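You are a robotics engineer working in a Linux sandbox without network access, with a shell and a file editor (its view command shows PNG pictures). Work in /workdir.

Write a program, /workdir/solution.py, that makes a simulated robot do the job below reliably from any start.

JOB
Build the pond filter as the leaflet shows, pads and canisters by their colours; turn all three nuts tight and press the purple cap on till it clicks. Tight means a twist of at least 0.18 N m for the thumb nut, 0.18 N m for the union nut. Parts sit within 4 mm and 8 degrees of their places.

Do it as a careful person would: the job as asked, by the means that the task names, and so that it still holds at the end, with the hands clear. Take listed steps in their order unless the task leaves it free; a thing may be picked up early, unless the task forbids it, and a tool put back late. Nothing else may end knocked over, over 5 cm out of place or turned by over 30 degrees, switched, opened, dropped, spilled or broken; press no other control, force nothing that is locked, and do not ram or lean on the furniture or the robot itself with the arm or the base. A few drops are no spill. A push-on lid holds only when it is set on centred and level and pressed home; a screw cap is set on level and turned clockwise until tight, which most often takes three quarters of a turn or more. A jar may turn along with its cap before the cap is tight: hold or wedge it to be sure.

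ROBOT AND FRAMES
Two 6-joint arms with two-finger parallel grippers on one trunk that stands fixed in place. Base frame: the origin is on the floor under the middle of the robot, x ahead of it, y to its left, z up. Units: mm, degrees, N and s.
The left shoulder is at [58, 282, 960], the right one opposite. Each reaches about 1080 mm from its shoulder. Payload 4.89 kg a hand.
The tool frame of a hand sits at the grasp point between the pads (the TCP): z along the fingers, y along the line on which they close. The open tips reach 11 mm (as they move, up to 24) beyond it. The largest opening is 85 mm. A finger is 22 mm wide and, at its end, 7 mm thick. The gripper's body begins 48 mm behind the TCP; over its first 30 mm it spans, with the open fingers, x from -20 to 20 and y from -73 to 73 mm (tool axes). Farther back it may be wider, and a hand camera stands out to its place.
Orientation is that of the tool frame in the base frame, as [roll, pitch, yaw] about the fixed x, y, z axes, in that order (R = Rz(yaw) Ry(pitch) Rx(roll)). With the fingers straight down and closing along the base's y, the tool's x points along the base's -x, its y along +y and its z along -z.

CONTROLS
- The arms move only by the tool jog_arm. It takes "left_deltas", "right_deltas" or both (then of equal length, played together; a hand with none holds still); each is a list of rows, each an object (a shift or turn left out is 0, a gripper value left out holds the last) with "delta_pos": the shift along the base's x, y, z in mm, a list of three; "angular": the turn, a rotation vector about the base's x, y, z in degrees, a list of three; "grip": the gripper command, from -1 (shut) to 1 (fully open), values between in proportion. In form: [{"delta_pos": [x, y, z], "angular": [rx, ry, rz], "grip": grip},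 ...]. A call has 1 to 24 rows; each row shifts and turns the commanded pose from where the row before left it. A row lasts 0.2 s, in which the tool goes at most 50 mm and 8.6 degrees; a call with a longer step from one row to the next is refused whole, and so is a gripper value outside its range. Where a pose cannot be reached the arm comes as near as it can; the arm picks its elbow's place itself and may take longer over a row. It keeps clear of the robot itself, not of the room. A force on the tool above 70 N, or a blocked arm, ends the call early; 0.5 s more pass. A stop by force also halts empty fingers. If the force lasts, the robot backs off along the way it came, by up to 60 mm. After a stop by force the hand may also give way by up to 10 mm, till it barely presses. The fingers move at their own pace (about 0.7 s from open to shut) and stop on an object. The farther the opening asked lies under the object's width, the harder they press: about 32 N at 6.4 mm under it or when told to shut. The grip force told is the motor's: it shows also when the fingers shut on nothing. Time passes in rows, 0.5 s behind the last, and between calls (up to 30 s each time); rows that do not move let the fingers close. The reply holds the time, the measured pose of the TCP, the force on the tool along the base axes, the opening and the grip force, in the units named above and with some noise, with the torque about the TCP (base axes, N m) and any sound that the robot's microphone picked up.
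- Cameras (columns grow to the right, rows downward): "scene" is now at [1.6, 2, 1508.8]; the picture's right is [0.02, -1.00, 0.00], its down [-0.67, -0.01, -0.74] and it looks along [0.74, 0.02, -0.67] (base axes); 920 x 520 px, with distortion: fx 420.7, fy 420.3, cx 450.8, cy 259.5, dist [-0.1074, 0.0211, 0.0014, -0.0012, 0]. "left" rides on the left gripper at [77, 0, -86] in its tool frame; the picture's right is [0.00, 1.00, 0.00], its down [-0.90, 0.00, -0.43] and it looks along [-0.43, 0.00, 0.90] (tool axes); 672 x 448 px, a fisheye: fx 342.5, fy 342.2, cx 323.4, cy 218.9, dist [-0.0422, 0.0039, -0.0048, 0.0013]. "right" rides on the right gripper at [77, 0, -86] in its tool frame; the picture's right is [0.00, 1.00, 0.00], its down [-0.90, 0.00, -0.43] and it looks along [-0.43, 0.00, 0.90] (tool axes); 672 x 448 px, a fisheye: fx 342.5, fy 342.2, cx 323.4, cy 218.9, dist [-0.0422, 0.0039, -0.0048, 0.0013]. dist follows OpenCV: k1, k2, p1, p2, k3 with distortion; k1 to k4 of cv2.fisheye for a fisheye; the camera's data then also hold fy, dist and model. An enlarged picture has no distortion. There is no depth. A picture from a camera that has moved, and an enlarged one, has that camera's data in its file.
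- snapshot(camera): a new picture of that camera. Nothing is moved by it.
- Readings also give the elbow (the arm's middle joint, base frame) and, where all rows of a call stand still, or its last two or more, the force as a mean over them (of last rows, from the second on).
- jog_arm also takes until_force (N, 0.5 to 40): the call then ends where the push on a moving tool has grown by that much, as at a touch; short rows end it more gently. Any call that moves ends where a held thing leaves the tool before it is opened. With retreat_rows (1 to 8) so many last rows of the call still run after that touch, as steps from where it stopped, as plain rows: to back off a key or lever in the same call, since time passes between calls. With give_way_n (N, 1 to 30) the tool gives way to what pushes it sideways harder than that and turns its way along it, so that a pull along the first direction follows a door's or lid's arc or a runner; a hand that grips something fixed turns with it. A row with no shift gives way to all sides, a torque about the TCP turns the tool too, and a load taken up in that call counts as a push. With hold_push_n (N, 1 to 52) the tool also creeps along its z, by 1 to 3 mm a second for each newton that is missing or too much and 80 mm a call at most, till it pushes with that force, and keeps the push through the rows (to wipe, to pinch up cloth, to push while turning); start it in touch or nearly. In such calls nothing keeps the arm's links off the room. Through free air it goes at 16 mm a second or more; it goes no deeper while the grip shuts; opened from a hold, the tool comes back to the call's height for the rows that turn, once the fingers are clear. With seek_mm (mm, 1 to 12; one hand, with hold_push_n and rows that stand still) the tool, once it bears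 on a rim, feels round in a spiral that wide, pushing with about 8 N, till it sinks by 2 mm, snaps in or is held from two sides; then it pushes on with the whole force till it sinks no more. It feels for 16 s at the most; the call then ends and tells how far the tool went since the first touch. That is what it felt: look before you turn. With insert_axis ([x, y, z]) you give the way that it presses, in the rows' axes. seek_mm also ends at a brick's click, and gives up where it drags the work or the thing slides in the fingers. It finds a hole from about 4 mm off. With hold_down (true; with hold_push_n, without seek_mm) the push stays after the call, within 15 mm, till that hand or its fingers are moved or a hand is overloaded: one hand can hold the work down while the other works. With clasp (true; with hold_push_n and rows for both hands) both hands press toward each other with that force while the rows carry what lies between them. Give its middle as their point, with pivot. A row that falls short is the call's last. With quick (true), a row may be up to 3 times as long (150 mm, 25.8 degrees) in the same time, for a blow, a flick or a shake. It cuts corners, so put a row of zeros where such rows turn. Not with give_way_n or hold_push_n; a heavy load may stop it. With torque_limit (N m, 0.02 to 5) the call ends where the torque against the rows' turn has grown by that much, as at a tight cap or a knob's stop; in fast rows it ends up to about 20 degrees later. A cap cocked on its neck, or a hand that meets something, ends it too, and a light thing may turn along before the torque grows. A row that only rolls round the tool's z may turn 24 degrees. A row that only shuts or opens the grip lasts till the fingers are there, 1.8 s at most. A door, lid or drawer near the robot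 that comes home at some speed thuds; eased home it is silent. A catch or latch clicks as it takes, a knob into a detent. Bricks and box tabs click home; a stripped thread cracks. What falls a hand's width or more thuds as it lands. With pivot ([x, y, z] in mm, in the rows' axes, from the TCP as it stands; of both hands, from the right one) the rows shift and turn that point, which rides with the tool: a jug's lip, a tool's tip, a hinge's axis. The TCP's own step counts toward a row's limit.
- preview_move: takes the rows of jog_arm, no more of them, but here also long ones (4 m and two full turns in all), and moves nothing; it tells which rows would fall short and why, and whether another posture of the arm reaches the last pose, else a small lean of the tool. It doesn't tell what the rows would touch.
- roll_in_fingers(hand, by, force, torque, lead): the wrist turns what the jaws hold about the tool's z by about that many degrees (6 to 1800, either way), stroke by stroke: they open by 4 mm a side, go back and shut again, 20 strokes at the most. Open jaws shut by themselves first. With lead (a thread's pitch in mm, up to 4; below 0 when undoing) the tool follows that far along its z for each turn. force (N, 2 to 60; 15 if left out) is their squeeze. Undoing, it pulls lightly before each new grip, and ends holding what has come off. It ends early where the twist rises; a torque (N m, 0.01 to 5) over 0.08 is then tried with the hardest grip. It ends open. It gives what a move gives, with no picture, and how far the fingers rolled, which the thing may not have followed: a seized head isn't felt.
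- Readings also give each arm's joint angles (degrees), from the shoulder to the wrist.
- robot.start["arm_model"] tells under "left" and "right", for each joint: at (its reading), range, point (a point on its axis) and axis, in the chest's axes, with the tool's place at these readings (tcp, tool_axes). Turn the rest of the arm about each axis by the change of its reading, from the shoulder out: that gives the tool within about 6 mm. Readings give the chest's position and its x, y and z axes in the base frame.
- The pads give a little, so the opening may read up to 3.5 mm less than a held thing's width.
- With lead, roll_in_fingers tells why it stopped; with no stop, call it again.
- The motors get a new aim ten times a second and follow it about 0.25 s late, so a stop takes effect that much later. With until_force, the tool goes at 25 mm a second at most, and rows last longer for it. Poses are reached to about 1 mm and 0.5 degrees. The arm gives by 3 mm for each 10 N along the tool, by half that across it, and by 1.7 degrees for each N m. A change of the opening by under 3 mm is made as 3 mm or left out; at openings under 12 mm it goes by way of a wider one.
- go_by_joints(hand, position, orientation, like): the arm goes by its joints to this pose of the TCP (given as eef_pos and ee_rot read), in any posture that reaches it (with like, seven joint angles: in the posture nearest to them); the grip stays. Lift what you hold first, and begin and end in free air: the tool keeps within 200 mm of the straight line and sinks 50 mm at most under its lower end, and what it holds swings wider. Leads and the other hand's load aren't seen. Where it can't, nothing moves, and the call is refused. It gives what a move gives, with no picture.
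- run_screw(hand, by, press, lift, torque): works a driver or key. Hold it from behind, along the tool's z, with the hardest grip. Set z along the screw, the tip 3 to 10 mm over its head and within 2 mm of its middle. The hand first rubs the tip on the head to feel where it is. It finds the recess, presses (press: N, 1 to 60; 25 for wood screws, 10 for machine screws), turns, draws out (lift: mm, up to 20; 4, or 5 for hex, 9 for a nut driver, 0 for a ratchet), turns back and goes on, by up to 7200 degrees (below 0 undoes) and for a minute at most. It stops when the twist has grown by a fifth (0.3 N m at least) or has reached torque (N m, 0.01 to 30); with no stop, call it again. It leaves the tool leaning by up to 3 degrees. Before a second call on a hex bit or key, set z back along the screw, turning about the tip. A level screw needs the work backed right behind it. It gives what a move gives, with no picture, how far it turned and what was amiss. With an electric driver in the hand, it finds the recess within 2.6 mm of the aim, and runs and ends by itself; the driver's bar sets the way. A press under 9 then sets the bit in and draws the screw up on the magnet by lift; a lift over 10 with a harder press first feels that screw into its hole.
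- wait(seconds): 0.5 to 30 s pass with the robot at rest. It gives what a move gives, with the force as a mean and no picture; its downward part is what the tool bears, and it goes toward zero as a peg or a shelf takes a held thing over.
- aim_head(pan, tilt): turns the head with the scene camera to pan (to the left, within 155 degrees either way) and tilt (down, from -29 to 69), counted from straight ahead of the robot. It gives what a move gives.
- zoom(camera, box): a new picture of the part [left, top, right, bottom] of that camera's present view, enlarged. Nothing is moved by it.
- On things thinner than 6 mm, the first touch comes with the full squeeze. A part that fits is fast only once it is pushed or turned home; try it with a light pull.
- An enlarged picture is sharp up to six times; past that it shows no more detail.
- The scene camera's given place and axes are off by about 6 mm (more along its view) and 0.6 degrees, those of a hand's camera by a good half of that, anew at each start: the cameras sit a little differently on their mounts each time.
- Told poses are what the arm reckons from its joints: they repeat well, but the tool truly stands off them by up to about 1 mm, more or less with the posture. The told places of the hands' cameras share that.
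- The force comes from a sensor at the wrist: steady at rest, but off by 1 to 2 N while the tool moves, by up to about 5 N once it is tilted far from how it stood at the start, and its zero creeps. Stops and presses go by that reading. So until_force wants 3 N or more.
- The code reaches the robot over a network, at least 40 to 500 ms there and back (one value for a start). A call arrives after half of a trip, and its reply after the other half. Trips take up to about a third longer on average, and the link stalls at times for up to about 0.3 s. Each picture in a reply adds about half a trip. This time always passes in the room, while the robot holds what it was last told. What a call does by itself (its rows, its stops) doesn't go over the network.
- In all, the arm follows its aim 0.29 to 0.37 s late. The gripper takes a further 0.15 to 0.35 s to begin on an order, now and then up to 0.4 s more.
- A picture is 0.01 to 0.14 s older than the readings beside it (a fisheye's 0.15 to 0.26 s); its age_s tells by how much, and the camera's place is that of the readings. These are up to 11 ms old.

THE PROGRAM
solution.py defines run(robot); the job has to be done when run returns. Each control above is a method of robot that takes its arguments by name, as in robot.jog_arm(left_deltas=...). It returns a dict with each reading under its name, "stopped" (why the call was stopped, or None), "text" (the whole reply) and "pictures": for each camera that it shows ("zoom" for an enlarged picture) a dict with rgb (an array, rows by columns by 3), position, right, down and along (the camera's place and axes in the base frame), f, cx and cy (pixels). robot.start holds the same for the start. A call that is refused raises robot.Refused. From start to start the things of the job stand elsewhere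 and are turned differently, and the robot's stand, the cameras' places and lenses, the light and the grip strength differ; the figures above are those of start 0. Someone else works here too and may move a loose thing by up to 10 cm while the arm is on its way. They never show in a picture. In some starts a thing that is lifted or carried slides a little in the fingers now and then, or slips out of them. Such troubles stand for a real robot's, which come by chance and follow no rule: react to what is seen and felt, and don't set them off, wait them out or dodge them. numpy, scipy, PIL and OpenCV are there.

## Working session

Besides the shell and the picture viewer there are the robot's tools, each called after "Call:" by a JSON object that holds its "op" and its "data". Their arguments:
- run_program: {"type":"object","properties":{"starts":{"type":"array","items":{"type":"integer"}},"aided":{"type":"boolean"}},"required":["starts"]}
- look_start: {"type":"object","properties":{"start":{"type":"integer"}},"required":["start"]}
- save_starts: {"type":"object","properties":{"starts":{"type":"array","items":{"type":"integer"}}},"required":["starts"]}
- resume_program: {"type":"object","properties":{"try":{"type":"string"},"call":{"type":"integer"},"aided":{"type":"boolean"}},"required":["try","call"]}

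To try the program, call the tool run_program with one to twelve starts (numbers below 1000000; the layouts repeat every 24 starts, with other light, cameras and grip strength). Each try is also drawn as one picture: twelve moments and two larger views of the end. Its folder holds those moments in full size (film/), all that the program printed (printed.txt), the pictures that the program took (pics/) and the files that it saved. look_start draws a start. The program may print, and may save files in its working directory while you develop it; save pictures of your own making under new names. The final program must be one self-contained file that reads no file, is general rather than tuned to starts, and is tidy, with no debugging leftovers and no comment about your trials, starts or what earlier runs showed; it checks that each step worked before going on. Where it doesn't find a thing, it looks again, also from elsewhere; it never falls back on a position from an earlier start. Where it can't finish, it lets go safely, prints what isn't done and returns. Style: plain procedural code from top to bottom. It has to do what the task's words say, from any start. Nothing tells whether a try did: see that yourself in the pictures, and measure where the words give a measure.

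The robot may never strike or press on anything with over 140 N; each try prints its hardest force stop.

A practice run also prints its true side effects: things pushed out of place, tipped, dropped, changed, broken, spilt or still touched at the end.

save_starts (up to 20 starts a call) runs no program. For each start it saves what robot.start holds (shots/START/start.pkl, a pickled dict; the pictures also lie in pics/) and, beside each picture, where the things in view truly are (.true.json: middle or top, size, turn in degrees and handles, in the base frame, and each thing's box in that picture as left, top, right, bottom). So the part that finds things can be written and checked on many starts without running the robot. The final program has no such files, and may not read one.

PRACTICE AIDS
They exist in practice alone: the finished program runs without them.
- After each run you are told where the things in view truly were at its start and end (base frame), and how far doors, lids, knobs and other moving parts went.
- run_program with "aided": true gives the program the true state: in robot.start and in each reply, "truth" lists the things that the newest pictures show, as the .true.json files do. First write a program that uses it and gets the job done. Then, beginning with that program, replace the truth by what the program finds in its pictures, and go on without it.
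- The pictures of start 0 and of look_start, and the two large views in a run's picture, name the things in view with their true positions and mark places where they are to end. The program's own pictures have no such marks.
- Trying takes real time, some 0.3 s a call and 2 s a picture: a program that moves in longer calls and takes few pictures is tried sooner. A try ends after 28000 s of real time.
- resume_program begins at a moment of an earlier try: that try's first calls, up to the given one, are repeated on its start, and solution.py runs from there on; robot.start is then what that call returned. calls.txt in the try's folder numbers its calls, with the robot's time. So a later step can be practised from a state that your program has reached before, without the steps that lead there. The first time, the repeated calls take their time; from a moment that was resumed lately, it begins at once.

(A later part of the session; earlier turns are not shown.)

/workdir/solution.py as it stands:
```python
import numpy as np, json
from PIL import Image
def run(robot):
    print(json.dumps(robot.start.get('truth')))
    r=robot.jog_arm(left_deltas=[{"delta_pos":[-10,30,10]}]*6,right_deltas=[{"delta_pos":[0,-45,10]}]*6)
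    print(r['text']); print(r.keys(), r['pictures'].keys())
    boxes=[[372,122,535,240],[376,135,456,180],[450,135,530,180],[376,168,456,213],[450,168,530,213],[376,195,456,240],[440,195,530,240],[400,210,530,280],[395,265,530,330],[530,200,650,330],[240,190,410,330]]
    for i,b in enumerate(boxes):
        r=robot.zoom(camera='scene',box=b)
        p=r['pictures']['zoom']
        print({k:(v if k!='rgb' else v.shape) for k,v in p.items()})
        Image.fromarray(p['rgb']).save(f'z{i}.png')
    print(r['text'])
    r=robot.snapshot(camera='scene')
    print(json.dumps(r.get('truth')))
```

```bash
cd /workdir; ls -R runs/002_start0 | head -60; cut -c1-400 runs/002_start0/printed.txt; cat runs/002_start0/calls.txt
```

```text
runs/002_start0:
calls.txt
film
film.png
pics
printed.txt
solution.py
z0.png
z1.png
z10.png
z2.png
z3.png
z4.png
z5.png
z6.png
z7.png
z8.png
z9.png

runs/002_start0/film:
00_0s.png
01_0s.png
02_5s.png
03_5s.png
04_5s.png
05_5s.png
06_9s.png
07_9s.png
08_9s.png
09_9s.png
10_9s.png
11_9s.png

runs/002_start0/pics:
000_left.json
000_left.png
000_right.json
000_right.png
000_scene.json
000_scene.png
002_zoom.json
002_zoom.png
003_zoom.json
003_zoom.png
004_zoom.json
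004_zoom.png
005_zoom.json
005_zoom.png
006_zoom.json
006_zoom.png
007_zoom.json
007_zoom.png
009_zoom.json
009_zoom.png
010_zoom.json
010_zoom.png
011_zoom.json
011_zoom.png
012_zoom.json
012_zoom.png
[{"name": "filter brush", "centre": [690.0, 200.0, 781.0], "size": [33.0, 31.0, 82.0], "yaw": 145.0, "tilt": 0, "foot_top_z": [740.0, 822.0]}, {"name": "filter brush", "centre": [724.0, 411.0, 781.0], "size": [33.0, 31.0, 82.0], "yaw": -7.0, "tilt": 0, "foot_top_z": [740.0, 822.0]}, {"name": "filter brush", "centre": [667.0, 332.0, 781.0], "size": [33.0, 31.0, 82.0], "yaw": -127.0, "tilt": 0, "foo
time: 2.1
left_eef_pos: [606.4, 457.5, 1100.2]
left_ee_rot: [-179.9, 0.0, -180.0]
left_ft_force: [0.0, -0.1, 0.0]
left_torque: [0.01, 0.0, 0.0]
left_width: 85.1
left_grip_force: 0.0
left_joint angles: [-18.1, 5.5, 0.0, 90.4, 96.0, 89.9, -18.2]
left_elbow: [100.9, 426.0, 1382.9]
right_eef_pos: [532.7, -443.4, 1152.4]
right_ee_rot: [179.8, 0.0, 179.9]
right_ft_force: [-0.1, 0.2, -1.1]
right_torque: [-0.02, 0.0, 0.0]
right_width: 85.1
right_grip_force: 0.0
right_joint angles: [-19.4, -5.1, 0.0, 93.5, 88.3, 89.8, -19.3]
right_elbow: [26.0, -401.0, 1383.0]
left joints allow a turn about the tool's z of: [150.0, -190.0]
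right joints allow a turn about the tool's z of: [190.0, -150.0]
chest position: [-0.2, 0.2, 959.8]
chest axes: [[1.0, 0.0, 0.0], [0.0, 1.0, 0.0], [0.0, 0.0, 1.0]]
head pan, tilt: [1.3, 42.4]
dict_keys(['stopped', 'text', 'time', 'left_eef_pos', 'left_ee_rot', 'left_ft_force', 'left_torque', 'left_width', 'left_grip_force', 'left_joint angles', 'left_elbow', 'right_eef_pos', 'right_ee_rot', 'right_ft_force', 'right_torque', 'right_width', 'right_grip_force', 'right_joint angles', 'right_elbow', "left joints allow a turn about the tool's z of", "right joints allow a turn about the tool'
{'position': array([   1.6,    2. , 1508.8]), 'right': array([ 0.0226, -0.9997,  0.    ]), 'down': array([-0.6742, -0.0152, -0.7384]), 'along': array([ 0.7382,  0.0167, -0.6744]), 'f': 1804.7, 'cx': 447.6, 'cy': 601.1, 'age_s': 0.042, 'rgb': (518, 920, 3)}
{'position': array([   1.6,    2. , 1508.8]), 'right': array([ 0.0226, -0.9997,  0.    ]), 'down': array([-0.6742, -0.0153, -0.7384]), 'along': array([ 0.7382,  0.0167, -0.6744]), 'f': 4692.2, 'cx': 853.1, 'cy': 1409.4, 'age_s': 0.02, 'rgb': (518, 920, 3)}
{'position': array([   1.6,    2. , 1508.8]), 'right': array([ 0.0226, -0.9997,  0.    ]), 'down': array([-0.6742, -0.0153, -0.7384]), 'along': array([ 0.7382,  0.0167, -0.6744]), 'f': 4672.8, 'cx': 17.3, 'cy': 1405.8, 'age_s': 0.042, 'rgb': (518, 920, 3)}
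{'position': array([   1.6,    2. , 1508.8]), 'right': array([ 0.0226, -0.9997,  0.    ]), 'down': array([-0.6742, -0.0153, -0.7384]), 'along': array([ 0.7382,  0.0167, -0.6744]), 'f': 4750.9, 'cx': 855.9, 'cy': 1043.5, 'age_s': 0.033, 'rgb': (518, 920, 3)}
{'position': array([   1.6,    2. , 1508.8]), 'right': array([ 0.0226, -0.9997,  0.    ]), 'down': array([-0.6742, -0.0153, -0.7384]), 'along': array([ 0.7382,  0.0167, -0.6744]), 'f': 4741.0, 'cx': 13.0, 'cy': 1042.4, 'age_s': 0.025, 'rgb': (518, 920, 3)}
{'position': array([   1.6,    2. , 1508.8]), 'right': array([ 0.0226, -0.9997,  0.    ]), 'down': array([-0.6742, -0.0153, -0.7384]), 'along': array([ 0.7382,  0.0167, -0.6744]), 'f': 4790.9, 'cx': 858.1, 'cy': 739.7, 'age_s': 0.047, 'rgb': (518, 920, 3)}
{'position': array([   1.6,    2. , 1508.8]), 'right': array([ 0.0226, -0.9997,  0.    ]), 'down': array([-0.6742, -0.0153, -0.7384]), 'along': array([ 0.7382,  0.0167, -0.6744]), 'f': 4272.1, 'cx': 109.7, 'cy': 688.1, 'age_s': 0.019, 'rgb': (518, 920, 3)}
{'position': array([   1.6,    2. , 1508.8]), 'right': array([ 0.0226, -0.9997,  0.    ]), 'down': array([-0.6742, -0.0153, -0.7384]), 'along': array([ 0.7382,  0.0167, -0.6744]), 'f': 2963.9, 'cx': 358.5, 'cy': 361.8, 'age_s': 0.031, 'rgb': (518, 920, 3)}
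{'position': array([   1.6,    2. , 1508.8]), 'right': array([ 0.0226, -0.9997,  0.    ]), 'down': array([-0.6742, -0.0153, -0.7384]), 'along': array([ 0.7382,  0.0167, -0.6744]), 'f': 2851.0, 'cx': 379.2, 'cy': -0.7, 'age_s': 0.026, 'rgb': (518, 920, 3)}
{'position': array([   1.6,    2. , 1508.8]), 'right': array([ 0.0226, -0.9997,  0.    ]), 'down': array([-0.6742, -0.0153, -0.7384]), 'along': array([ 0.7382,  0.0167, -0.6744]), 'f': 1626.6, 'cx': -90.2, 'cy': 237.4, 'age_s': 0.034, 'rgb': (518, 920, 3)}
{'position': array([   1.6,    2. , 1508.8]), 'right': array([ 0.0226, -0.9997,  0.    ]), 'down': array([-0.6742, -0.0153, -0.7384]), 'along': array([ 0.7382,  0.0167, -0.6744]), 'f': 1509.1, 'cx': 922.3, 'cy': 257.6, 'age_s': 0.033, 'rgb': (518, 920, 3)}
3.59 times; it has an f, cx and cy of its own
[{"name": "filter brush", "centre": [690.0, 200.0, 781.0], "size": [33.0, 31.0, 82.0], "yaw": 145.0, "tilt": 0, "foot_top_z": [740.0, 822.0]}, {"name": "filter brush", "centre": [724.0, 411.0, 781.0], "size": [33.0, 31.0, 82.0], "yaw": -7.0, "tilt": 0, "foot_top_z": [740.0, 822.0]}, {"name": "filter brush", "centre": [667.0, 332.0, 781.0], "size": [33.0, 31.0, 82.0], "yaw": -127.0, "tilt": 0, "foo
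1 2.1 s jog_arm
2 2.4 s zoom
3 3.0 s zoom
4 3.6 s zoom
5 4.2 s zoom
6 4.8 s zoom
7 5.4 s zoom
8 6.1 s zoom
9 6.7 s zoom
10 7.3 s zoom
11 8.0 s zoom
12 8.6 s zoom
13 9.3 s snapshot
```

View /workdir/runs/002_start0/z0.png

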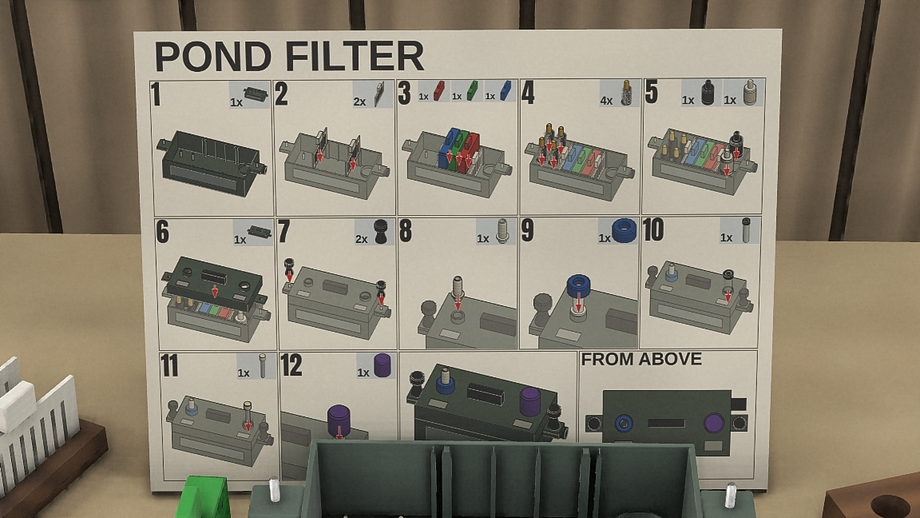

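View /workdir/runs/002_start0/z1.png

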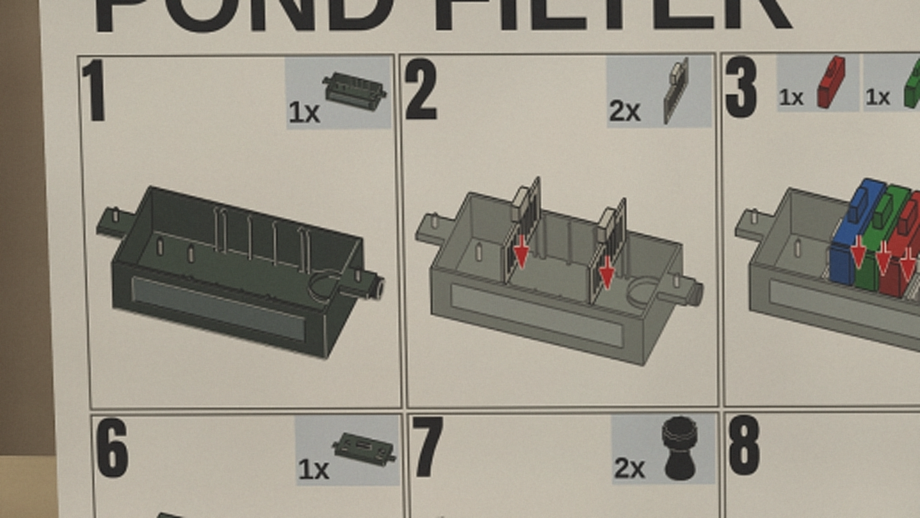

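View /workdir/runs/002_start0/z2.png

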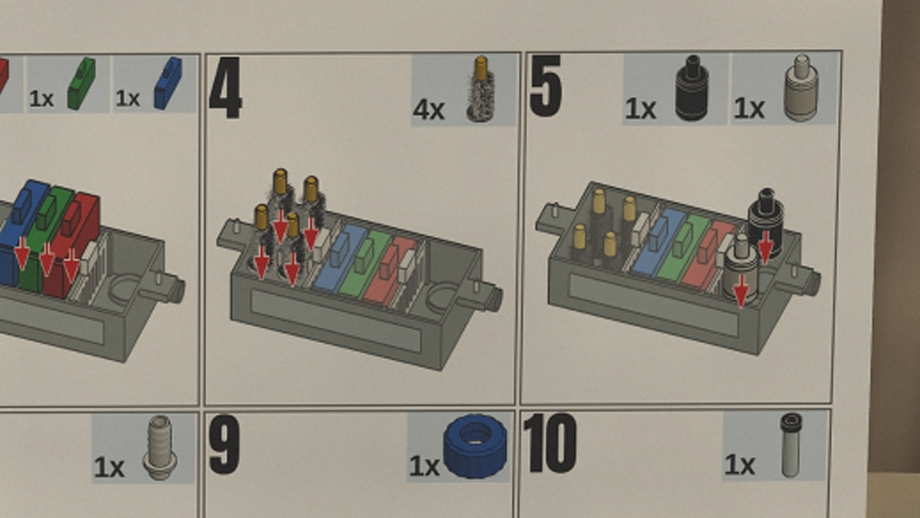

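View /workdir/runs/002_start0/z3.png

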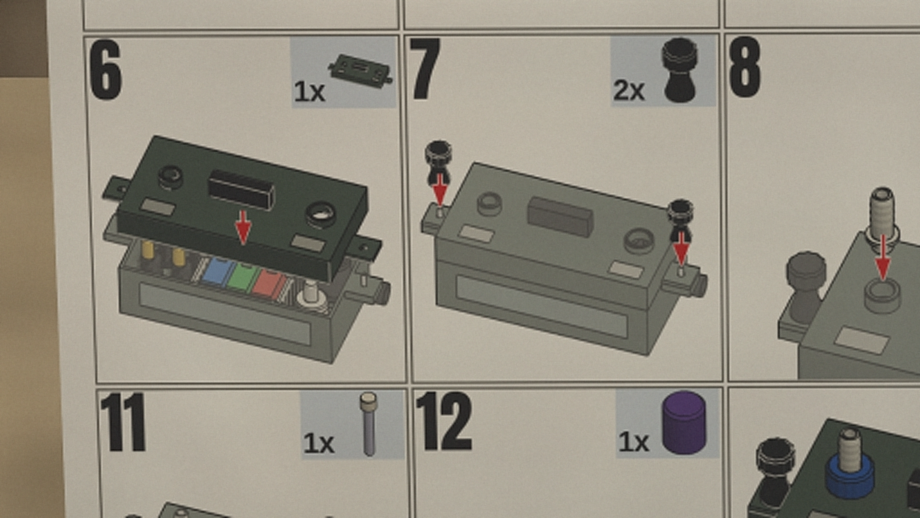

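View /workdir/runs/002_start0/z4.png

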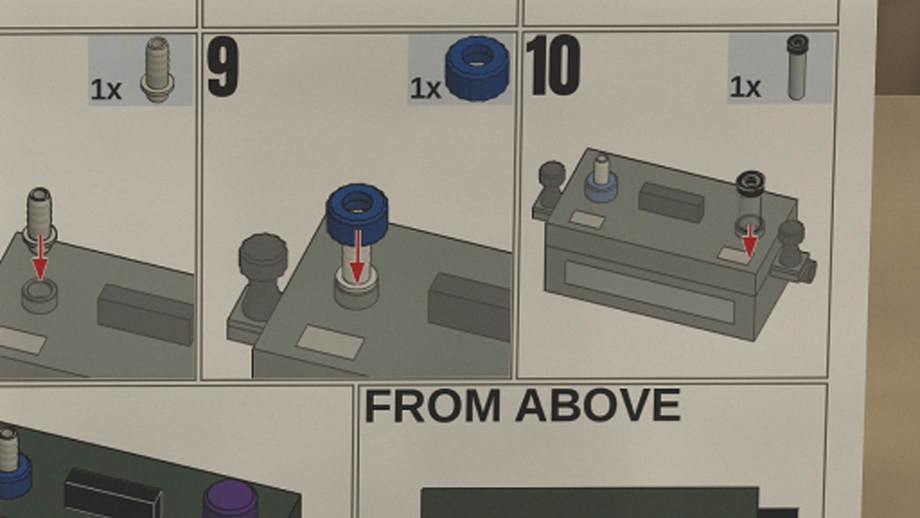

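View /workdir/runs/002_start0/z7.png

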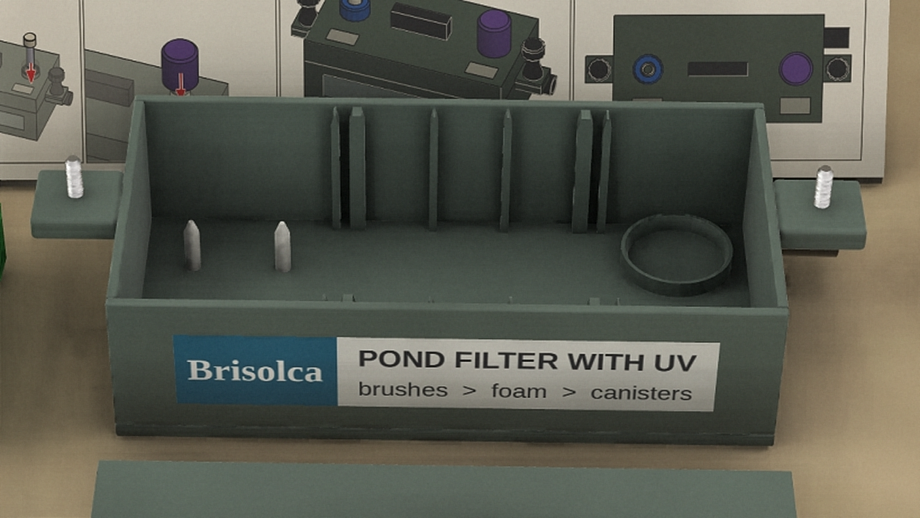

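View /workdir/runs/002_start0/z8.png

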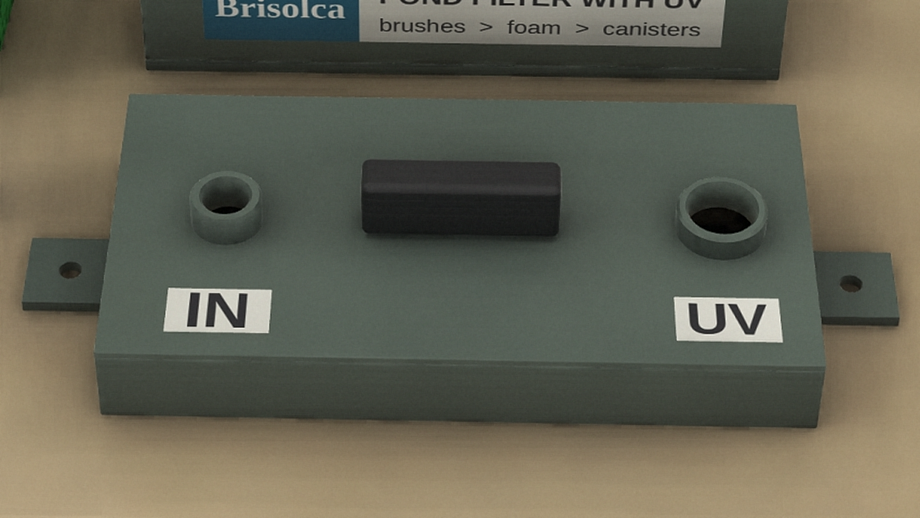

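View /workdir/runs/002_start0/z9.png

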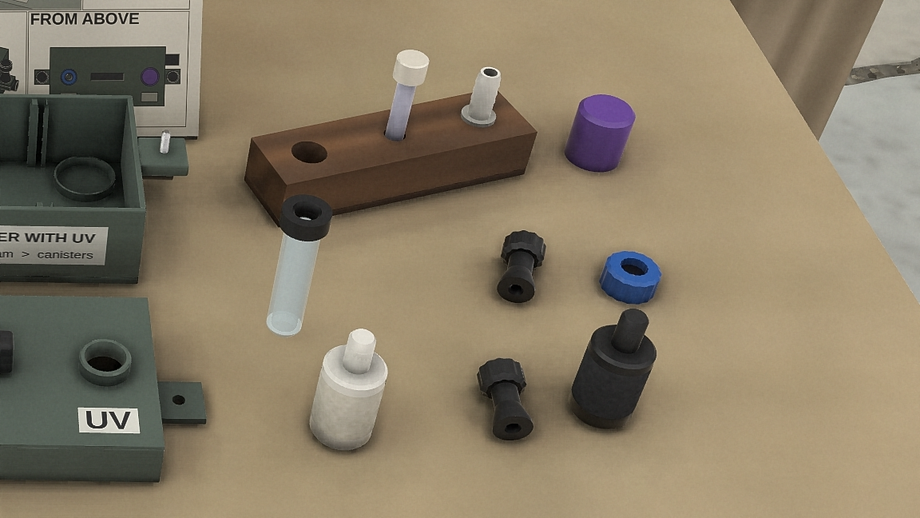

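View /workdir/runs/002_start0/z10.png

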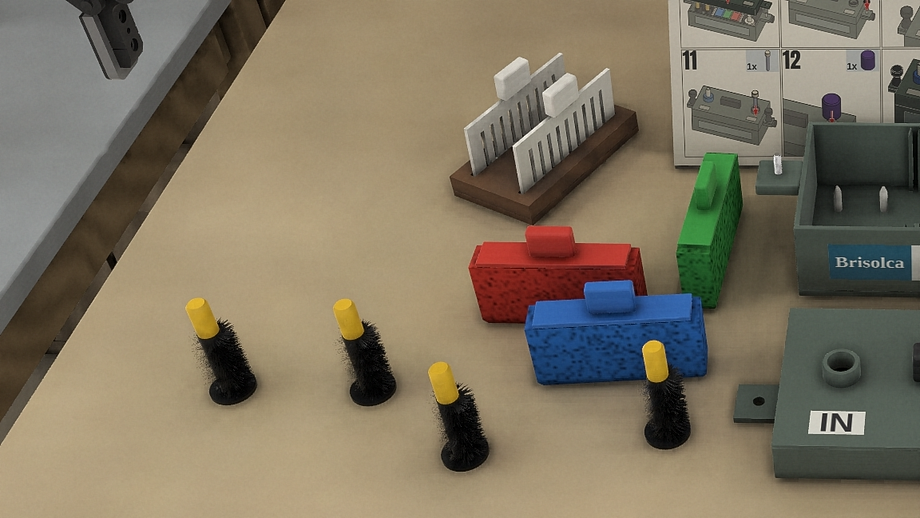

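```bash
cd /workdir; cat > t2.py <<'E'
from PIL import Image
import sys,json,glob,pickle
ims=[Image.open(f'shots/{s}/pics/000_scene.png').crop((200,100,720,360)) for s in range(12,20)]
W=Image.new('RGB',(520*3,260*3))
for i,m in enumerate(ims): W.paste(m,((i%3)*520,(i//3)*260))
W.save('pics/m1.png')
import numpy as np, collections
R=collections.defaultdict(list)
for s in range(20):
    j=json.load(open(f'shots/{s}/pics/000_scene.true.json'))
    d=pickle.load(open(f'shots/{s}/start.pkl','rb'))
    p=d['pictures']['scene']
    print(s,len(j['things']),d['chest position'],d['head pan, tilt'],p['position'],p['f'],d['pictures']['left']['f'],d['left_eef_pos'],d['right_eef_pos'],d['left_ee_rot'],d['right_ee_rot'],[ (t['centre'],t['yaw']) for t in j['things'] if t['name']=='filter lid'])
    for t in j['things']: R[t['name']].append(t['centre']+[t['yaw'],t['tilt']]+t['size']+t['foot_top_z'])
for k,v in R.items():
    v=np.array(v); print(k,len(v),v.min(0),v.max(0))
E
python3 t2.py
```

```text
0 16 [-0.2, 0.2, 959.8] [1.3, 42.4] [   1.6    2.  1508.8] 420.7 342.5 [666.7, 276.6, 1039.8] [533.1, -173.1, 1092.5] [-180.0, 0.0, -180.0] [180.0, 0.0, 179.9] [([715.0, 0.0, 769.0], -90.0)]
1 16 [-0.0, -0.0, 960.2] [6.8, 42.5] [1.0000e+00 1.0400e+01 1.5086e+03] 410.8 342.5 [680.7, 348.5, 1066.9] [550.3, -104.1, 1057.1] [180.0, 0.0, 180.0] [-179.9, 0.2, 180.0] [([715.0, 63.0, 769.0], -92.0)]
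2 16 [-0.1, 0.1, 960.1] [4.6, 43.7] [2.0000e-01 7.0000e+00 1.5069e+03] 464.0 342.5 [580.4, 307.2, 1059.5] [520.3, -208.2, 1009.8] [180.0, 0.0, 180.0] [-180.0, -0.1, 179.9] [([712.0, 83.0, 769.0], -88.0)]
3 16 [-0.1, -0.0, 960.0] [1.3, 42.3] [   1.7    2.1 1508.9] 385.5 342.5 [647.0, 362.7, 1079.0] [543.1, -139.7, 1081.7] [180.0, 0.0, 180.0] [179.9, 0.0, 179.9] [([749.0, 46.0, 769.0], -92.0)]
4 16 [-0.2, 0.1, 960.1] [4.9, 41.1] [   2.3    7.5 1510.9] 376.7 342.5 [516.6, 306.3, 1076.3] [686.4, -181.0, 1007.9] [179.9, -0.1, -180.0] [-179.9, 0.1, 180.0] [([760.0, 101.0, 769.0], -87.0)]
5 16 [0.1, 0.0, 959.9] [-3.3, 42.1] [   1.7   -5.1 1509.2] 468.1 342.5 [642.8, 405.8, 1098.8] [669.9, -186.8, 1036.8] [-180.0, 0.0, 180.0] [180.0, 0.0, -180.0] [([714.0, 6.0, 769.0], -91.0)]
6 16 [0.1, -0.0, 960.1] [3.1, 43.6] [5.000e-01 4.700e+00 1.507e+03] 459.3 342.5 [564.7, 306.2, 1022.0] [541.9, -143.9, 1091.2] [180.0, 0.0, 179.9] [179.9, 0.1, 179.9] [([679.0, 68.0, 769.0], -94.0)]
7 16 [-0.0, 0.1, 959.7] [0.6, 42.9] [1.200e+00 9.000e-01 1.508e+03] 435.7 342.5 [502.1, 249.2, 1086.2] [675.5, -283.2, 1059.7] [-180.0, 0.0, -180.0] [-179.9, 0.0, 179.9] [([727.0, 1.0, 769.0], -86.0)]
8 16 [-0.2, -0.1, 959.9] [4.7, 43.0] [8.0000e-01 7.1000e+00 1.5079e+03] 393.3 342.5 [676.5, 351.0, 1007.2] [541.0, -146.9, 1034.8] [180.0, 0.0, 179.9] [179.9, 0.1, 179.9] [([699.0, 24.0, 769.0], -90.0)]
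9 16 [0.1, 0.1, 960.0] [0.6, 42.6] [1.5000e+00 9.0000e-01 1.5086e+03] 493.6 342.5 [670.5, 425.6, 1066.0] [584.5, -204.7, 1065.2] [-180.0, 0.0, 179.9] [180.0, 0.0, -180.0] [([696.0, 84.0, 769.0], 90.0)]
10 16 [-0.3, 0.0, 959.9] [8.4, 44.1] [-7.0000e-01  1.2600e+01  1.5063e+03] 392.0 342.5 [566.5, 449.4, 1097.2] [552.7, -92.8, 1056.1] [-180.0, 0.0, 179.9] [179.9, 0.0, -180.0] [([701.0, 153.0, 769.0], -89.0)]
11 16 [-0.0, -0.1, 959.9] [4.9, 42.7] [1.0000e+00 7.4000e+00 1.5084e+03] 411.3 342.5 [649.3, 456.6, 1008.4] [553.7, -87.1, 1051.6] [180.0, 0.0, 179.9] [179.9, 0.1, 179.9] [([700.0, 114.0, 769.0], -93.0)]
12 16 [-0.1, -0.1, 959.9] [3.4, 43.5] [6.0000e-01 5.2000e+00 1.5072e+03] 476.9 342.5 [666.3, 457.8, 1092.0] [601.0, -154.7, 993.4] [180.0, 0.0, 179.9] [179.9, 0.0, -180.0] [([695.0, 82.0, 769.0], -92.0)]
13 16 [-0.0, -0.1, 960.0] [6.2, 44.2] [-3.0000e-01  9.3000e+00  1.5062e+03] 433.0 342.5 [524.3, 415.9, 1064.8] [557.5, -62.3, 1036.8] [-180.0, 0.0, 179.9] [-180.0, 0.0, 179.9] [([727.0, 99.0, 769.0], -83.0)]
14 16 [0.0, -0.0, 959.8] [3.7, 43.2] [8.0000e-01 5.7000e+00 1.5076e+03] 487.3 342.5 [586.9, 330.8, 1095.5] [541.9, -142.6, 1090.0] [-180.0, 0.0, 179.9] [179.9, 0.0, -180.0] [([744.0, 93.0, 769.0], -90.0)]
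15 16 [-0.1, 0.0, 960.0] [-5.3, 38.8] [   4.    -8.4 1514.5] 431.1 342.5 [574.9, 347.0, 1058.7] [514.7, -222.6, 1039.1] [180.0, 0.0, 179.9] [-180.0, 0.0, 179.9] [([696.0, 51.0, 769.0], -89.0)]
16 16 [0.1, 0.1, 959.9] [12.1, 43.8] [-1.4000e+00  1.8100e+01  1.5067e+03] 430.1 342.5 [569.0, 409.7, 1097.6] [604.6, -112.4, 1059.9] [179.9, 0.0, 180.0] [179.9, 0.0, 179.9] [([723.0, 93.0, 769.0], -94.0)]
17 16 [-0.0, 0.1, 959.8] [5.9, 44.3] [-4.0000e-01  8.8000e+00  1.5059e+03] 422.5 342.5 [685.0, 402.2, 1077.3] [427.1, -561.0, 1103.7] [-180.0, 0.0, -180.0] [-180.0, 0.0, -180.0] [([708.0, 135.0, 769.0], -92.0)]
18 16 [-0.0, 0.2, 960.3] [10.0, 41.5] [1.0000e+00 1.5300e+01 1.5102e+03] 433.0 342.5 [530.0, 462.7, 1007.7] [556.2, -68.9, 1092.5] [-180.0, 0.0, 179.9] [179.9, 0.1, 179.9] [([705.0, 169.0, 769.0], -90.0)]
19 16 [-0.2, -0.1, 960.0] [0.2, 44.6] [-2.0000e-01  3.0000e-01  1.5055e+03] 432.7 342.5 [556.9, 271.0, 1003.7] [663.3, -183.8, 1009.4] [180.0, 0.2, 179.8] [-180.0, 0.0, 179.9] [([727.0, 72.0, 769.0], -88.0)]
filter brush 80 [ 629.  200.  781. -178.    0.   33.   31.   82.  740.  822.] [1051.  687.  781.  178.    0.   33.   31.   82.  740.  822.]
slotted plate 40 [ 823.  312.  787. -117.    3.   10.  118.   82.  746.  828.] [992. 600. 787. -74.   3.  10. 118.  82. 746. 828.]
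coarse foam pad 20 [ 733.  240.  781. -159.    0.   24.  117.   82.  740.  822.] [1042.  409.  781.  174.    0.   24.  117.   82.  740.  822.]
medium foam pad 20 [ 756.  191.  781. -129.    0.   24.  117.   82.  740.  822.] [1022.  391.  781.  171.    0.   24.  117.   82.  740.  822.]
fine foam pad 20 [ 649.  262.  781. -121.    0.   24.  117.   82.  740.  822.] [1049.  535.  781.  168.    0.   24.  117.   82.  740.  822.]
zeolite canister 20 [ 660. -326.  781. -165.    0.   38.   38.   82.  740.  822.] [779. -40. 781. 165.   0.  38.  38.  82. 740. 822.]
carbon canister 20 [ 645. -418.  781. -180.    0.   38.   38.   82.  740.  822.] [790. -37. 781. 163.   0.  38.  38.  82. 740. 822.]
filter lid 20 [679.   0. 769. -94.   0. 314. 128.  58. 740. 798.] [760. 169. 769.  90.   0. 314. 128.  58. 740. 798.]
quartz sleeve 20 [ 665. -459.  792. -152.    0.   31.   31.  104.  740.  844.] [994. -95. 792. 175.   0.  31.  31. 104. 740. 844.]
ultraviolet lamp 20 [ 838. -314.  796. -111.    0.   22.   22.  101.  746.  847.] [ 992. -142.  796.  -71.    0.   22.   22.  101.  746.  847.]
hose tail 20 [ 840. -379.  794. -111.    0.   24.   24.   51.  769.  820.] [ 980. -209.  794.  -71.    0.   24.   24.   51.  769.  820.]
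thumb nut 20 [ 648. -451.  753. -179.   87.   28.   28.   47.  738.  769.] [1004.  -63.  753.  177.   87.   28.   28.   47.  738.  769.]
```

View /workdir/pics/m1.png

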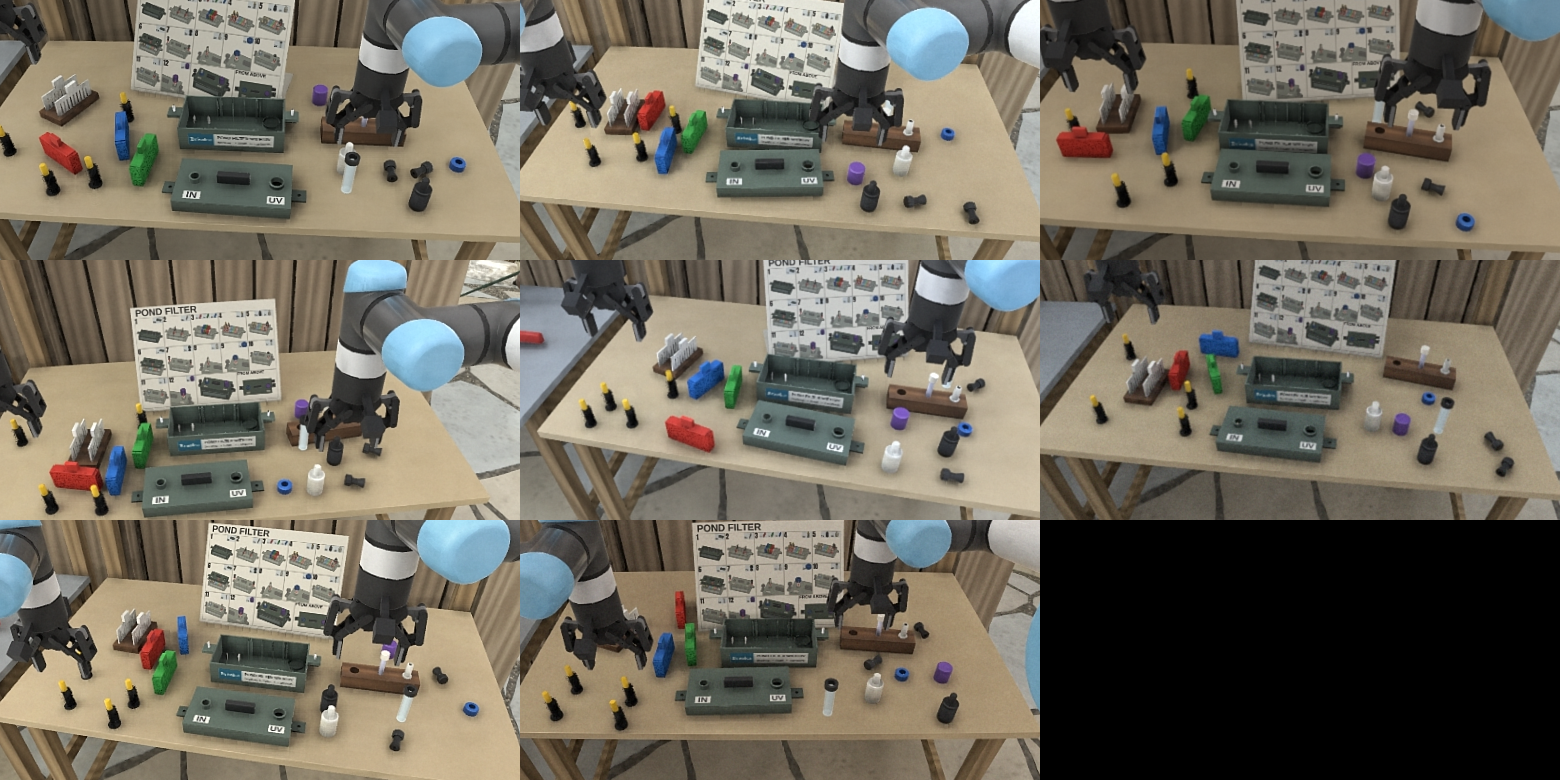

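View /workdir/runs/002_start0/film.png

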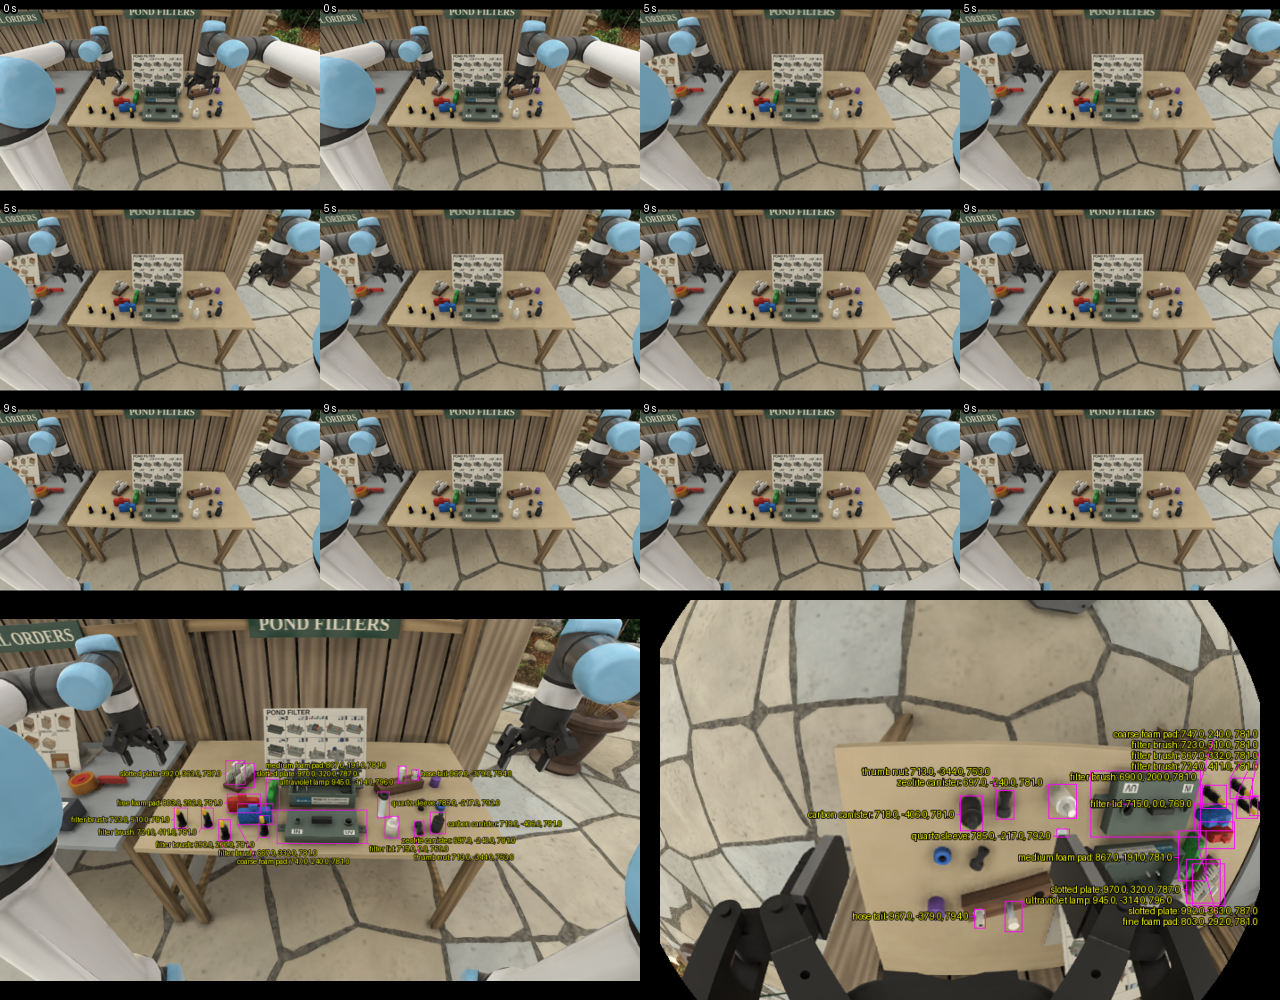

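```bash
cd /workdir; mkdir -p dev; cat > t3.py <<'E'
import pickle,numpy as np
from scipy.spatial.transform import Rotation as Rot
np.set_printoptions(precision=4,suppress=True,linewidth=200)
for s in range(6):
    d=pickle.load(open(f'shots/{s}/start.pkl','rb'))
    for h in('left','right'):
        p=d['pictures'][h]; t=np.array(d[h+'_eef_pos']); R=Rot.from_euler('xyz',d[h+'_ee_rot'],degrees=True).as_matrix()
        print(s,h,R.T@(p['position']-t),R.T@p['right'],R.T@p['along'],p['cx'],p['cy'],p['dist'])
    p=d['pictures']['scene'];print('   ',p['f'],p['fy'],p['cx'],p['cy'],p['dist'])
import cv2,scipy;print(cv2.__version__,scipy.__version__,np.__version__)
E
python3 t3.py; python3 -c "import matplotlib" ; python3 -c "import numba"; which gcc
cat > dev/lib0.py <<'E'
import numpy as np, cv2, pickle, time
from scipy.spatial.transform import Rotation as Rot
np.set_printoptions(precision=2,suppress=True,linewidth=200)
S={}
def rv(v): return Rot.from_rotvec(np.asarray(v,float),degrees=True).as_matrix()
def unrv(R): return Rot.from_matrix(R).as_rotvec(degrees=True)
DOWN=np.diag([-1.,1,-1])
def call(name,**k):
    r=getattr(S['robot'],name)(**k)
    if 'left_eef_pos' in r: S['r']=r
    return r
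def pose(h):
    r=S['r']; return np.array(r[h+'_eef_pos']),Rot.from_euler('xyz',r[h+'_ee_rot'],degrees=True).as_matrix()
def move(h,p=None,R=None,grip=None,step=45,**k):
    p0,R0=pose(h)
    d=np.zeros(3) if p is None else np.asarray(p,float)-p0
    a=np.zeros(3) if R is None else unrv(R@R0.T)
    n=max(1,int(np.ceil(max(np.linalg.norm(d)/step,np.linalg.norm(a)/8.3))))
    row={'delta_pos':(d/n).tolist(),'angular':(a/n).tolist()}
    if grip is not None: row['grip']=grip/42.5-1
    while n>0:
        r=call('jog_arm',**{h+'_deltas':[row]*min(n,24)},**k); n-=24
        if r['stopped']: print('STOP',r['stopped']); break
    return r
def stretch(h,p,R):
    s=1 if h=='left' else -1
    W=np.asarray(p)-242*R[:,2]-[60,420*s,960]
    a=np.arctan2(W[1],W[0])+s*np.arcsin(134/np.hypot(*W[:2]))
    u=np.array([np.cos(a),np.sin(a),0]); n=np.array([-u[1],u[0],0])
    ax=np.cross(R[:,2],n); ax/=np.linalg.norm(ax)
    P=W-100*ax
    return np.hypot(P@u,P[2])
PICS=[]
def shot(cam,box=None,tag=''):
    r=call('zoom',camera=cam,box=box) if box else call('snapshot',camera=cam)
    p=r['pictures']['zoom' if box else cam]; p['cam']=cam; p['tag']=tag
    p['reading']={k:v for k,v in S['r'].items() if k not in('pictures','text','truth')}
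    PICS.append(p); return p
def dump(): pickle.dump(PICS,open('pics.pkl','wb'))
E
cat > dev/e1.py <<'E'
def run(robot):
    S['robot']=robot; S['r']=robot.start
    t0=time.time()
    move('right',[533,-500,1100]); move('left',[560,520,1100])
    shot('scene',[385,205,545,330]); 
    print(call('preview_move',left_deltas=[{'delta_pos':[500,-200,-250]}])['text'])
    for h in('left','right'):
        for yaw,lean,p in [(0,0,[715,0,900]),(80,0,[715,0,900]),(-80,0,[715,0,900]),(0,0,[860,0,920]),(0,15,[880,0,900]),(70,0,[860,0,920]),(-70,0,[860,0,920]),(0,-25,[720,0,900])]:
            R=rv([0,0,yaw])@rv([0,-lean,0])@DOWN
            print(h,yaw,lean,p,stretch(h,p,R))
            for i in range(3):
                move(h,p,R); q,Q=pose(h); print('  ',q-p,unrv(Q@R.T),S['r']['time'],round(time.time()-t0,1))
            if yaw==0 and lean==0: shot(h)
            shot(h,[100,50,548,349])
        move(h,[600,0,1000],DOWN,grip=20); call('wait',seconds=1)
        shot(h,[223,250,423,400])
        move(h,[560,520 if h=='left' else -500,1100],DOWN)
    print(time.time()-t0)
    dump()
E
cat dev/lib0.py dev/e1.py > solution.py
```

```text
0 left [ 77.1   0.5 -85.7] [-0.002   1.     -0.0009] [-0.4299  0.      0.9029] 323.4 218.9 [-0.0422  0.0039 -0.0048  0.0013]
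0 right [ 76.6983  -1.0339 -86.1   ] [-0.0017  1.     -0.0018] [-0.4302  0.001   0.9027] 323.4 218.9 [-0.0422  0.0039 -0.0048  0.0013]
    420.7 420.3 450.8 259.5 [-0.1074  0.0211  0.0014 -0.0012  0.    ]
1 left [ 77.2  -0.1 -85.8] [ 0.0005  1.     -0.0008] [-0.4294  0.0009  0.9031] 323.4 218.9 [-0.0422  0.0039 -0.0048  0.0013]
1 right [ 75.9993  -0.5506 -86.265 ] [ 0.0012  1.     -0.0011] [-0.4289  0.0016  0.9033] 323.4 218.9 [-0.0422  0.0039 -0.0048  0.0013]
    410.8 410.4 450.8 259.5 [-0.1074  0.0211  0.0014 -0.0012  0.    ]
2 left [ 77.    0.  -85.5] [-0.0002  1.     -0.0004] [-0.4293  0.0003  0.9032] 323.4 218.9 [-0.0422  0.0039 -0.0048  0.0013]
2 right [ 76.7513   0.4663 -86.0662] [ 0.0008  1.     -0.0001] [-0.4295  0.0003  0.9031] 323.4 218.9 [-0.0422  0.0039 -0.0048  0.0013]
    464.0 463.5 450.8 259.5 [-0.1074  0.0211  0.0014 -0.0012  0.    ]
3 left [ 77.1  -0.6 -85.8] [0.0004 1.     0.0001] [-0.4303 -0.      0.9026] 323.4 218.9 [-0.0422  0.0039 -0.0048  0.0013]
3 right [ 76.6004   0.3166 -86.0996] [ 0.0009  1.     -0.0002] [-0.4313  0.0006  0.9022] 323.4 218.9 [-0.0422  0.0039 -0.0048  0.0013]
    385.5 385.1 450.8 259.5 [-0.1074  0.0211  0.0014 -0.0012  0.    ]
4 left [ 77.2496  -0.2505 -85.6659] [0.0009 1.     0.002 ] [-0.4301 -0.0015  0.9028] 323.4 218.9 [-0.0422  0.0039 -0.0048  0.0013]
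4 right [ 75.7498  -0.2503 -86.132 ] [-0.0004  1.      0.0009] [-0.4293 -0.001   0.9031] 323.4 218.9 [-0.0422  0.0039 -0.0048  0.0013]
    376.7 376.3 450.8 259.5 [-0.1074  0.0211  0.0014 -0.0012  0.    ]
5 left [ 76.3  -0.  -85.8] [-0.0008  1.     -0.0005] [-0.4308  0.0001  0.9025] 323.4 218.9 [-0.0422  0.0039 -0.0048  0.0013]
5 right [ 77.3   0.  -86.1] [-0.0009  1.     -0.0001] [-0.4311 -0.0003  0.9023] 323.4 218.9 [-0.0422  0.0039 -0.0048  0.0013]
    468.1 467.7 450.8 259.5 [-0.1074  0.0211  0.0014 -0.0012  0.    ]
4.12.0 1.16.1 2.3.5Traceback (most recent call last):
  File "<string>", line 1, in <module>
    import matplotlib
ModuleNotFoundError: No module named 'matplotlib'
Traceback (most recent call last):
  File "<string>", line 1, in <module>
    import numba
ModuleNotFoundError: No module named 'numba'
which: no gcc in (/usr/local/sbin:/usr/local/bin:/usr/sbin:/usr/bin:/sbin:/bin)
```

Call:
{"op": "run_program", "data": {"starts": [0]}}

```text
start 0: the program ran to its end; ended at 117 s after 80 calls; force stops 0; side effects: none; picture: runs/003_start0/film.png
truly, at the start (base frame, mm): filter brush middle [690.0, 200.0, 781.0], turned 145.0 degrees; filter brush middle [724.0, 411.0, 781.0], turned -7.0 degrees; filter brush middle [667.0, 332.0, 781.0], turned -127.0 degrees; filter brush middle [723.0, 510.0, 781.0], turned 141.0 degrees; slotted plate middle [992.0, 363.0, 787.0], turned -116.0 degrees; slotted plate middle [970.0, 320.0, 787.0], turned -116.0 degrees; coarse foam pad middle [747.0, 240.0, 781.0], turned 6.0 degrees; medium foam pad middle [867.0, 191.0, 781.0], turned -93.0 degrees; fine foam pad middle [803.0, 292.0, 781.0], turned 0.0 degrees; zeolite canister middle [697.0, -240.0, 781.0], turned 154.0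 degrees; carbon canister middle [718.0, -406.0, 781.0], turned 136.0 degrees; filter lid middle [715.0, 0.0, 769.0], turned -90.0 degrees; quartz sleeve middle [785.0, -217.0, 792.0], turned -72.0 degrees; ultraviolet lamp middle [945.0, -314.0, 796.0], turned -71.0 degrees; hose tail middle [967.0, -379.0, 794.0], turned -71.0 degrees; thumb nut middle [713.0, -344.0, 753.0], turned 177.0 degrees
truly, at the end (base frame, mm): filter brush middle [690.0, 200.0, 781.0], turned 145.0 degrees; filter brush middle [724.0, 411.0, 781.0], turned -7.0 degrees; filter brush middle [667.0, 332.0, 781.0], turned -127.0 degrees; filter brush middle [723.0, 510.0, 781.0], turned 141.0 degrees; slotted plate middle [992.0, 363.0, 787.0], turned -116.0 degrees; slotted plate middle [970.0, 320.0, 787.0], turned -116.0 degrees; coarse foam pad middle [747.0, 240.0, 781.0], turned 6.0 degrees; medium foam pad middle [867.0, 191.0, 781.0], turned -93.0 degrees; fine foam pad middle [803.0, 292.0, 781.0], turned 0.0 degrees; zeolite canister middle [697.0, -240.0, 781.0], turned 154.0 degrees; carbon canister middle [718.0, -406.0, 781.0], turned 136.0 degrees; filter lid middle [715.0, 0.0, 769.0], turned -90.0 degrees; quartz sleeve middle [785.0, -217.0, 792.0], turned -72.0 degrees; ultraviolet lamp middle [945.0, -314.0, 796.0], turned -71.0 degrees; hose tail middle [967.0, -379.0, 794.0], turned -71.0 degrees; thumb nut middle [713.0, -344.0, 753.0], turned 177.0 degrees
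[ 0.09 -0.49  0.3 ] 24.3 14.7
left 0 0 [860, 0, 920] 818.8629998736309
   [-0.8  1.   0.8] [-0.2 -0.2 -0. ] 27.6 16.7
   [-1.5  0.2 -0.7] [-0.1  0.  -0.1] 28.8 17.4
   [-1.5  0.2 -0.8] [-0.1  0.  -0.1] 29.9 17.9
left 0 15 [880, 0, 900] 773.1822864976878
   [-0.1  0.5 -0.6] [-0.1   0.3  -0.13] 31.9 19.9
   [ 0.2 -0.7 -0.2] [-0.1  -0.3  -0.13] 33.0 20.3
   [ 0.2  0.4 -0.1] [-0.1  -0.3   0.37] 34.0 21.0
left 70 0 [860, 0, 920] 818.8629998736309
   [-1.4  1.7 -0.6] [-0.44 -0.05  0.  ] 37.4 23.0
   [-1.3  1.7 -0.2] [-0.35 -0.09 -0.1 ] 38.4 23.5
   [-1.3  0.5 -0.6] [ 0.06 -0.13 -0.1 ] 39.6 24.3
left -70 0 [860, 0, 920] 818.8629998736309
   [ 0.1  1.1 -0.7] [-0.21 -0.29 -0.1 ] 44.5 27.0
   [ 0.1  1.  -0.6] [-0.21 -0.29  0.  ] 45.7 27.9
   [-0.9 -0.1 -0.7] [ 0.26 -0.44 -0.  ] 46.9 28.4
left 0 -25 [720, 0, 900] 793.8201340827305
   [ 0.4 -0.3  1.5] [-0.09  0.3   0.24] 49.9 30.4
   [ 0.3 -0.4 -0.6] [-0.09 -0.2   0.14] 50.9 31.2
   [-0.5  0.4  0.3] [-0.18 -0.2  -0.32] 52.0 31.7
right 0 0 [715, 0, 900] 690.868979850628
   [ 0.2 -0.5  0.2] [ 0.1 -0.  -0.1] 64.5 38.4
   [ 0.   0.6 -0.8] [-0.   0.  -0.1] 66.4 39.5
   [0.  0.6 0.4] [0.  0.  0.4] 67.5 39.9
right 80 0 [715, 0, 900] 690.868979850628
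   [ 0.4 -0.7 -0.3] [ 0.16 -0.23 -0.  ] 71.1 42.6
   [-1.   0.4  0.4] [-0.38  0.17 -0.1 ] 72.1 43.3
   [ 0.5 -0.4 -0.6] [ 0.24 -0.35 -0.2 ] 73.2 43.8
right -80 0 [715, 0, 900] 690.868979850628
   [ 0.7 -0.4  0.3] [ 0.15 -0.28 -0.  ] 78.4 46.5
   [-0.6 -0.4  0.1] [0.16 0.23 0.2 ] 79.4 47.2
   [0.3 0.8 0. ] [-0.36 -0.27  0.2 ] 80.5 47.6
right 0 0 [860, 0, 920] 818.8629998736309
   [-1.1 -1.6 -1.1] [-0.   0.  -0.2] 84.0 49.6
   [-1.  -1.5 -0.8] [-0.  -0.1 -0.2] 85.0 50.4
   [-0.8 -0.3 -0.8] [-0.  -0.1 -0.2] 86.2 50.9
right 0 15 [880, 0, 900] 773.1822864976878
   [0.4 0.2 0.5] [0.1  0.2  0.33] 88.3 52.9
   [0.7 0.3 0. ] [ 0.   0.  -0.2] 89.3 53.3
   [-0.2  0.4  0.1] [ 0.   0.  -0.2] 90.4 54.0
right 70 0 [860, 0, 920] 818.8629998736309
   [-0.4 -0.4 -0.5] [ 0.27 -0.42  0.1 ] 93.3 55.8
   [-1.4 -0.8 -0.8] [-0.22 -0.03  0.  ] 94.7 56.4
   [-1.6 -0.8 -0.5] [-0.22 -0.03  0.  ] 95.8 57.1
right -70 0 [860, 0, 920] 818.8629998736309
   [-0.5 -1.7 -0.8] [-0.21 -0.29  0.1 ] 101.3 60.2
   [-0.7  0.1  0.1] [ 0.29 -0.21  0.1 ] 102.5 61.2
   [-0.6  0.1 -0.1] [ 0.29 -0.21  0.1 ] 103.7 61.7
right 0 -25 [720, 0, 900] 793.8201340827305
   [-0.6  0.3  0.6] [-0.09 -0.2  -0.06] 106.8 64.0
   [-0.5 -0.6 -0.7] [-0.09 -0.2  -0.16] 107.9 64.9
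   [0.7 0.6 0.6] [-0.18  0.3  -0.12] 109.1 65.5
70.38929009437561
```

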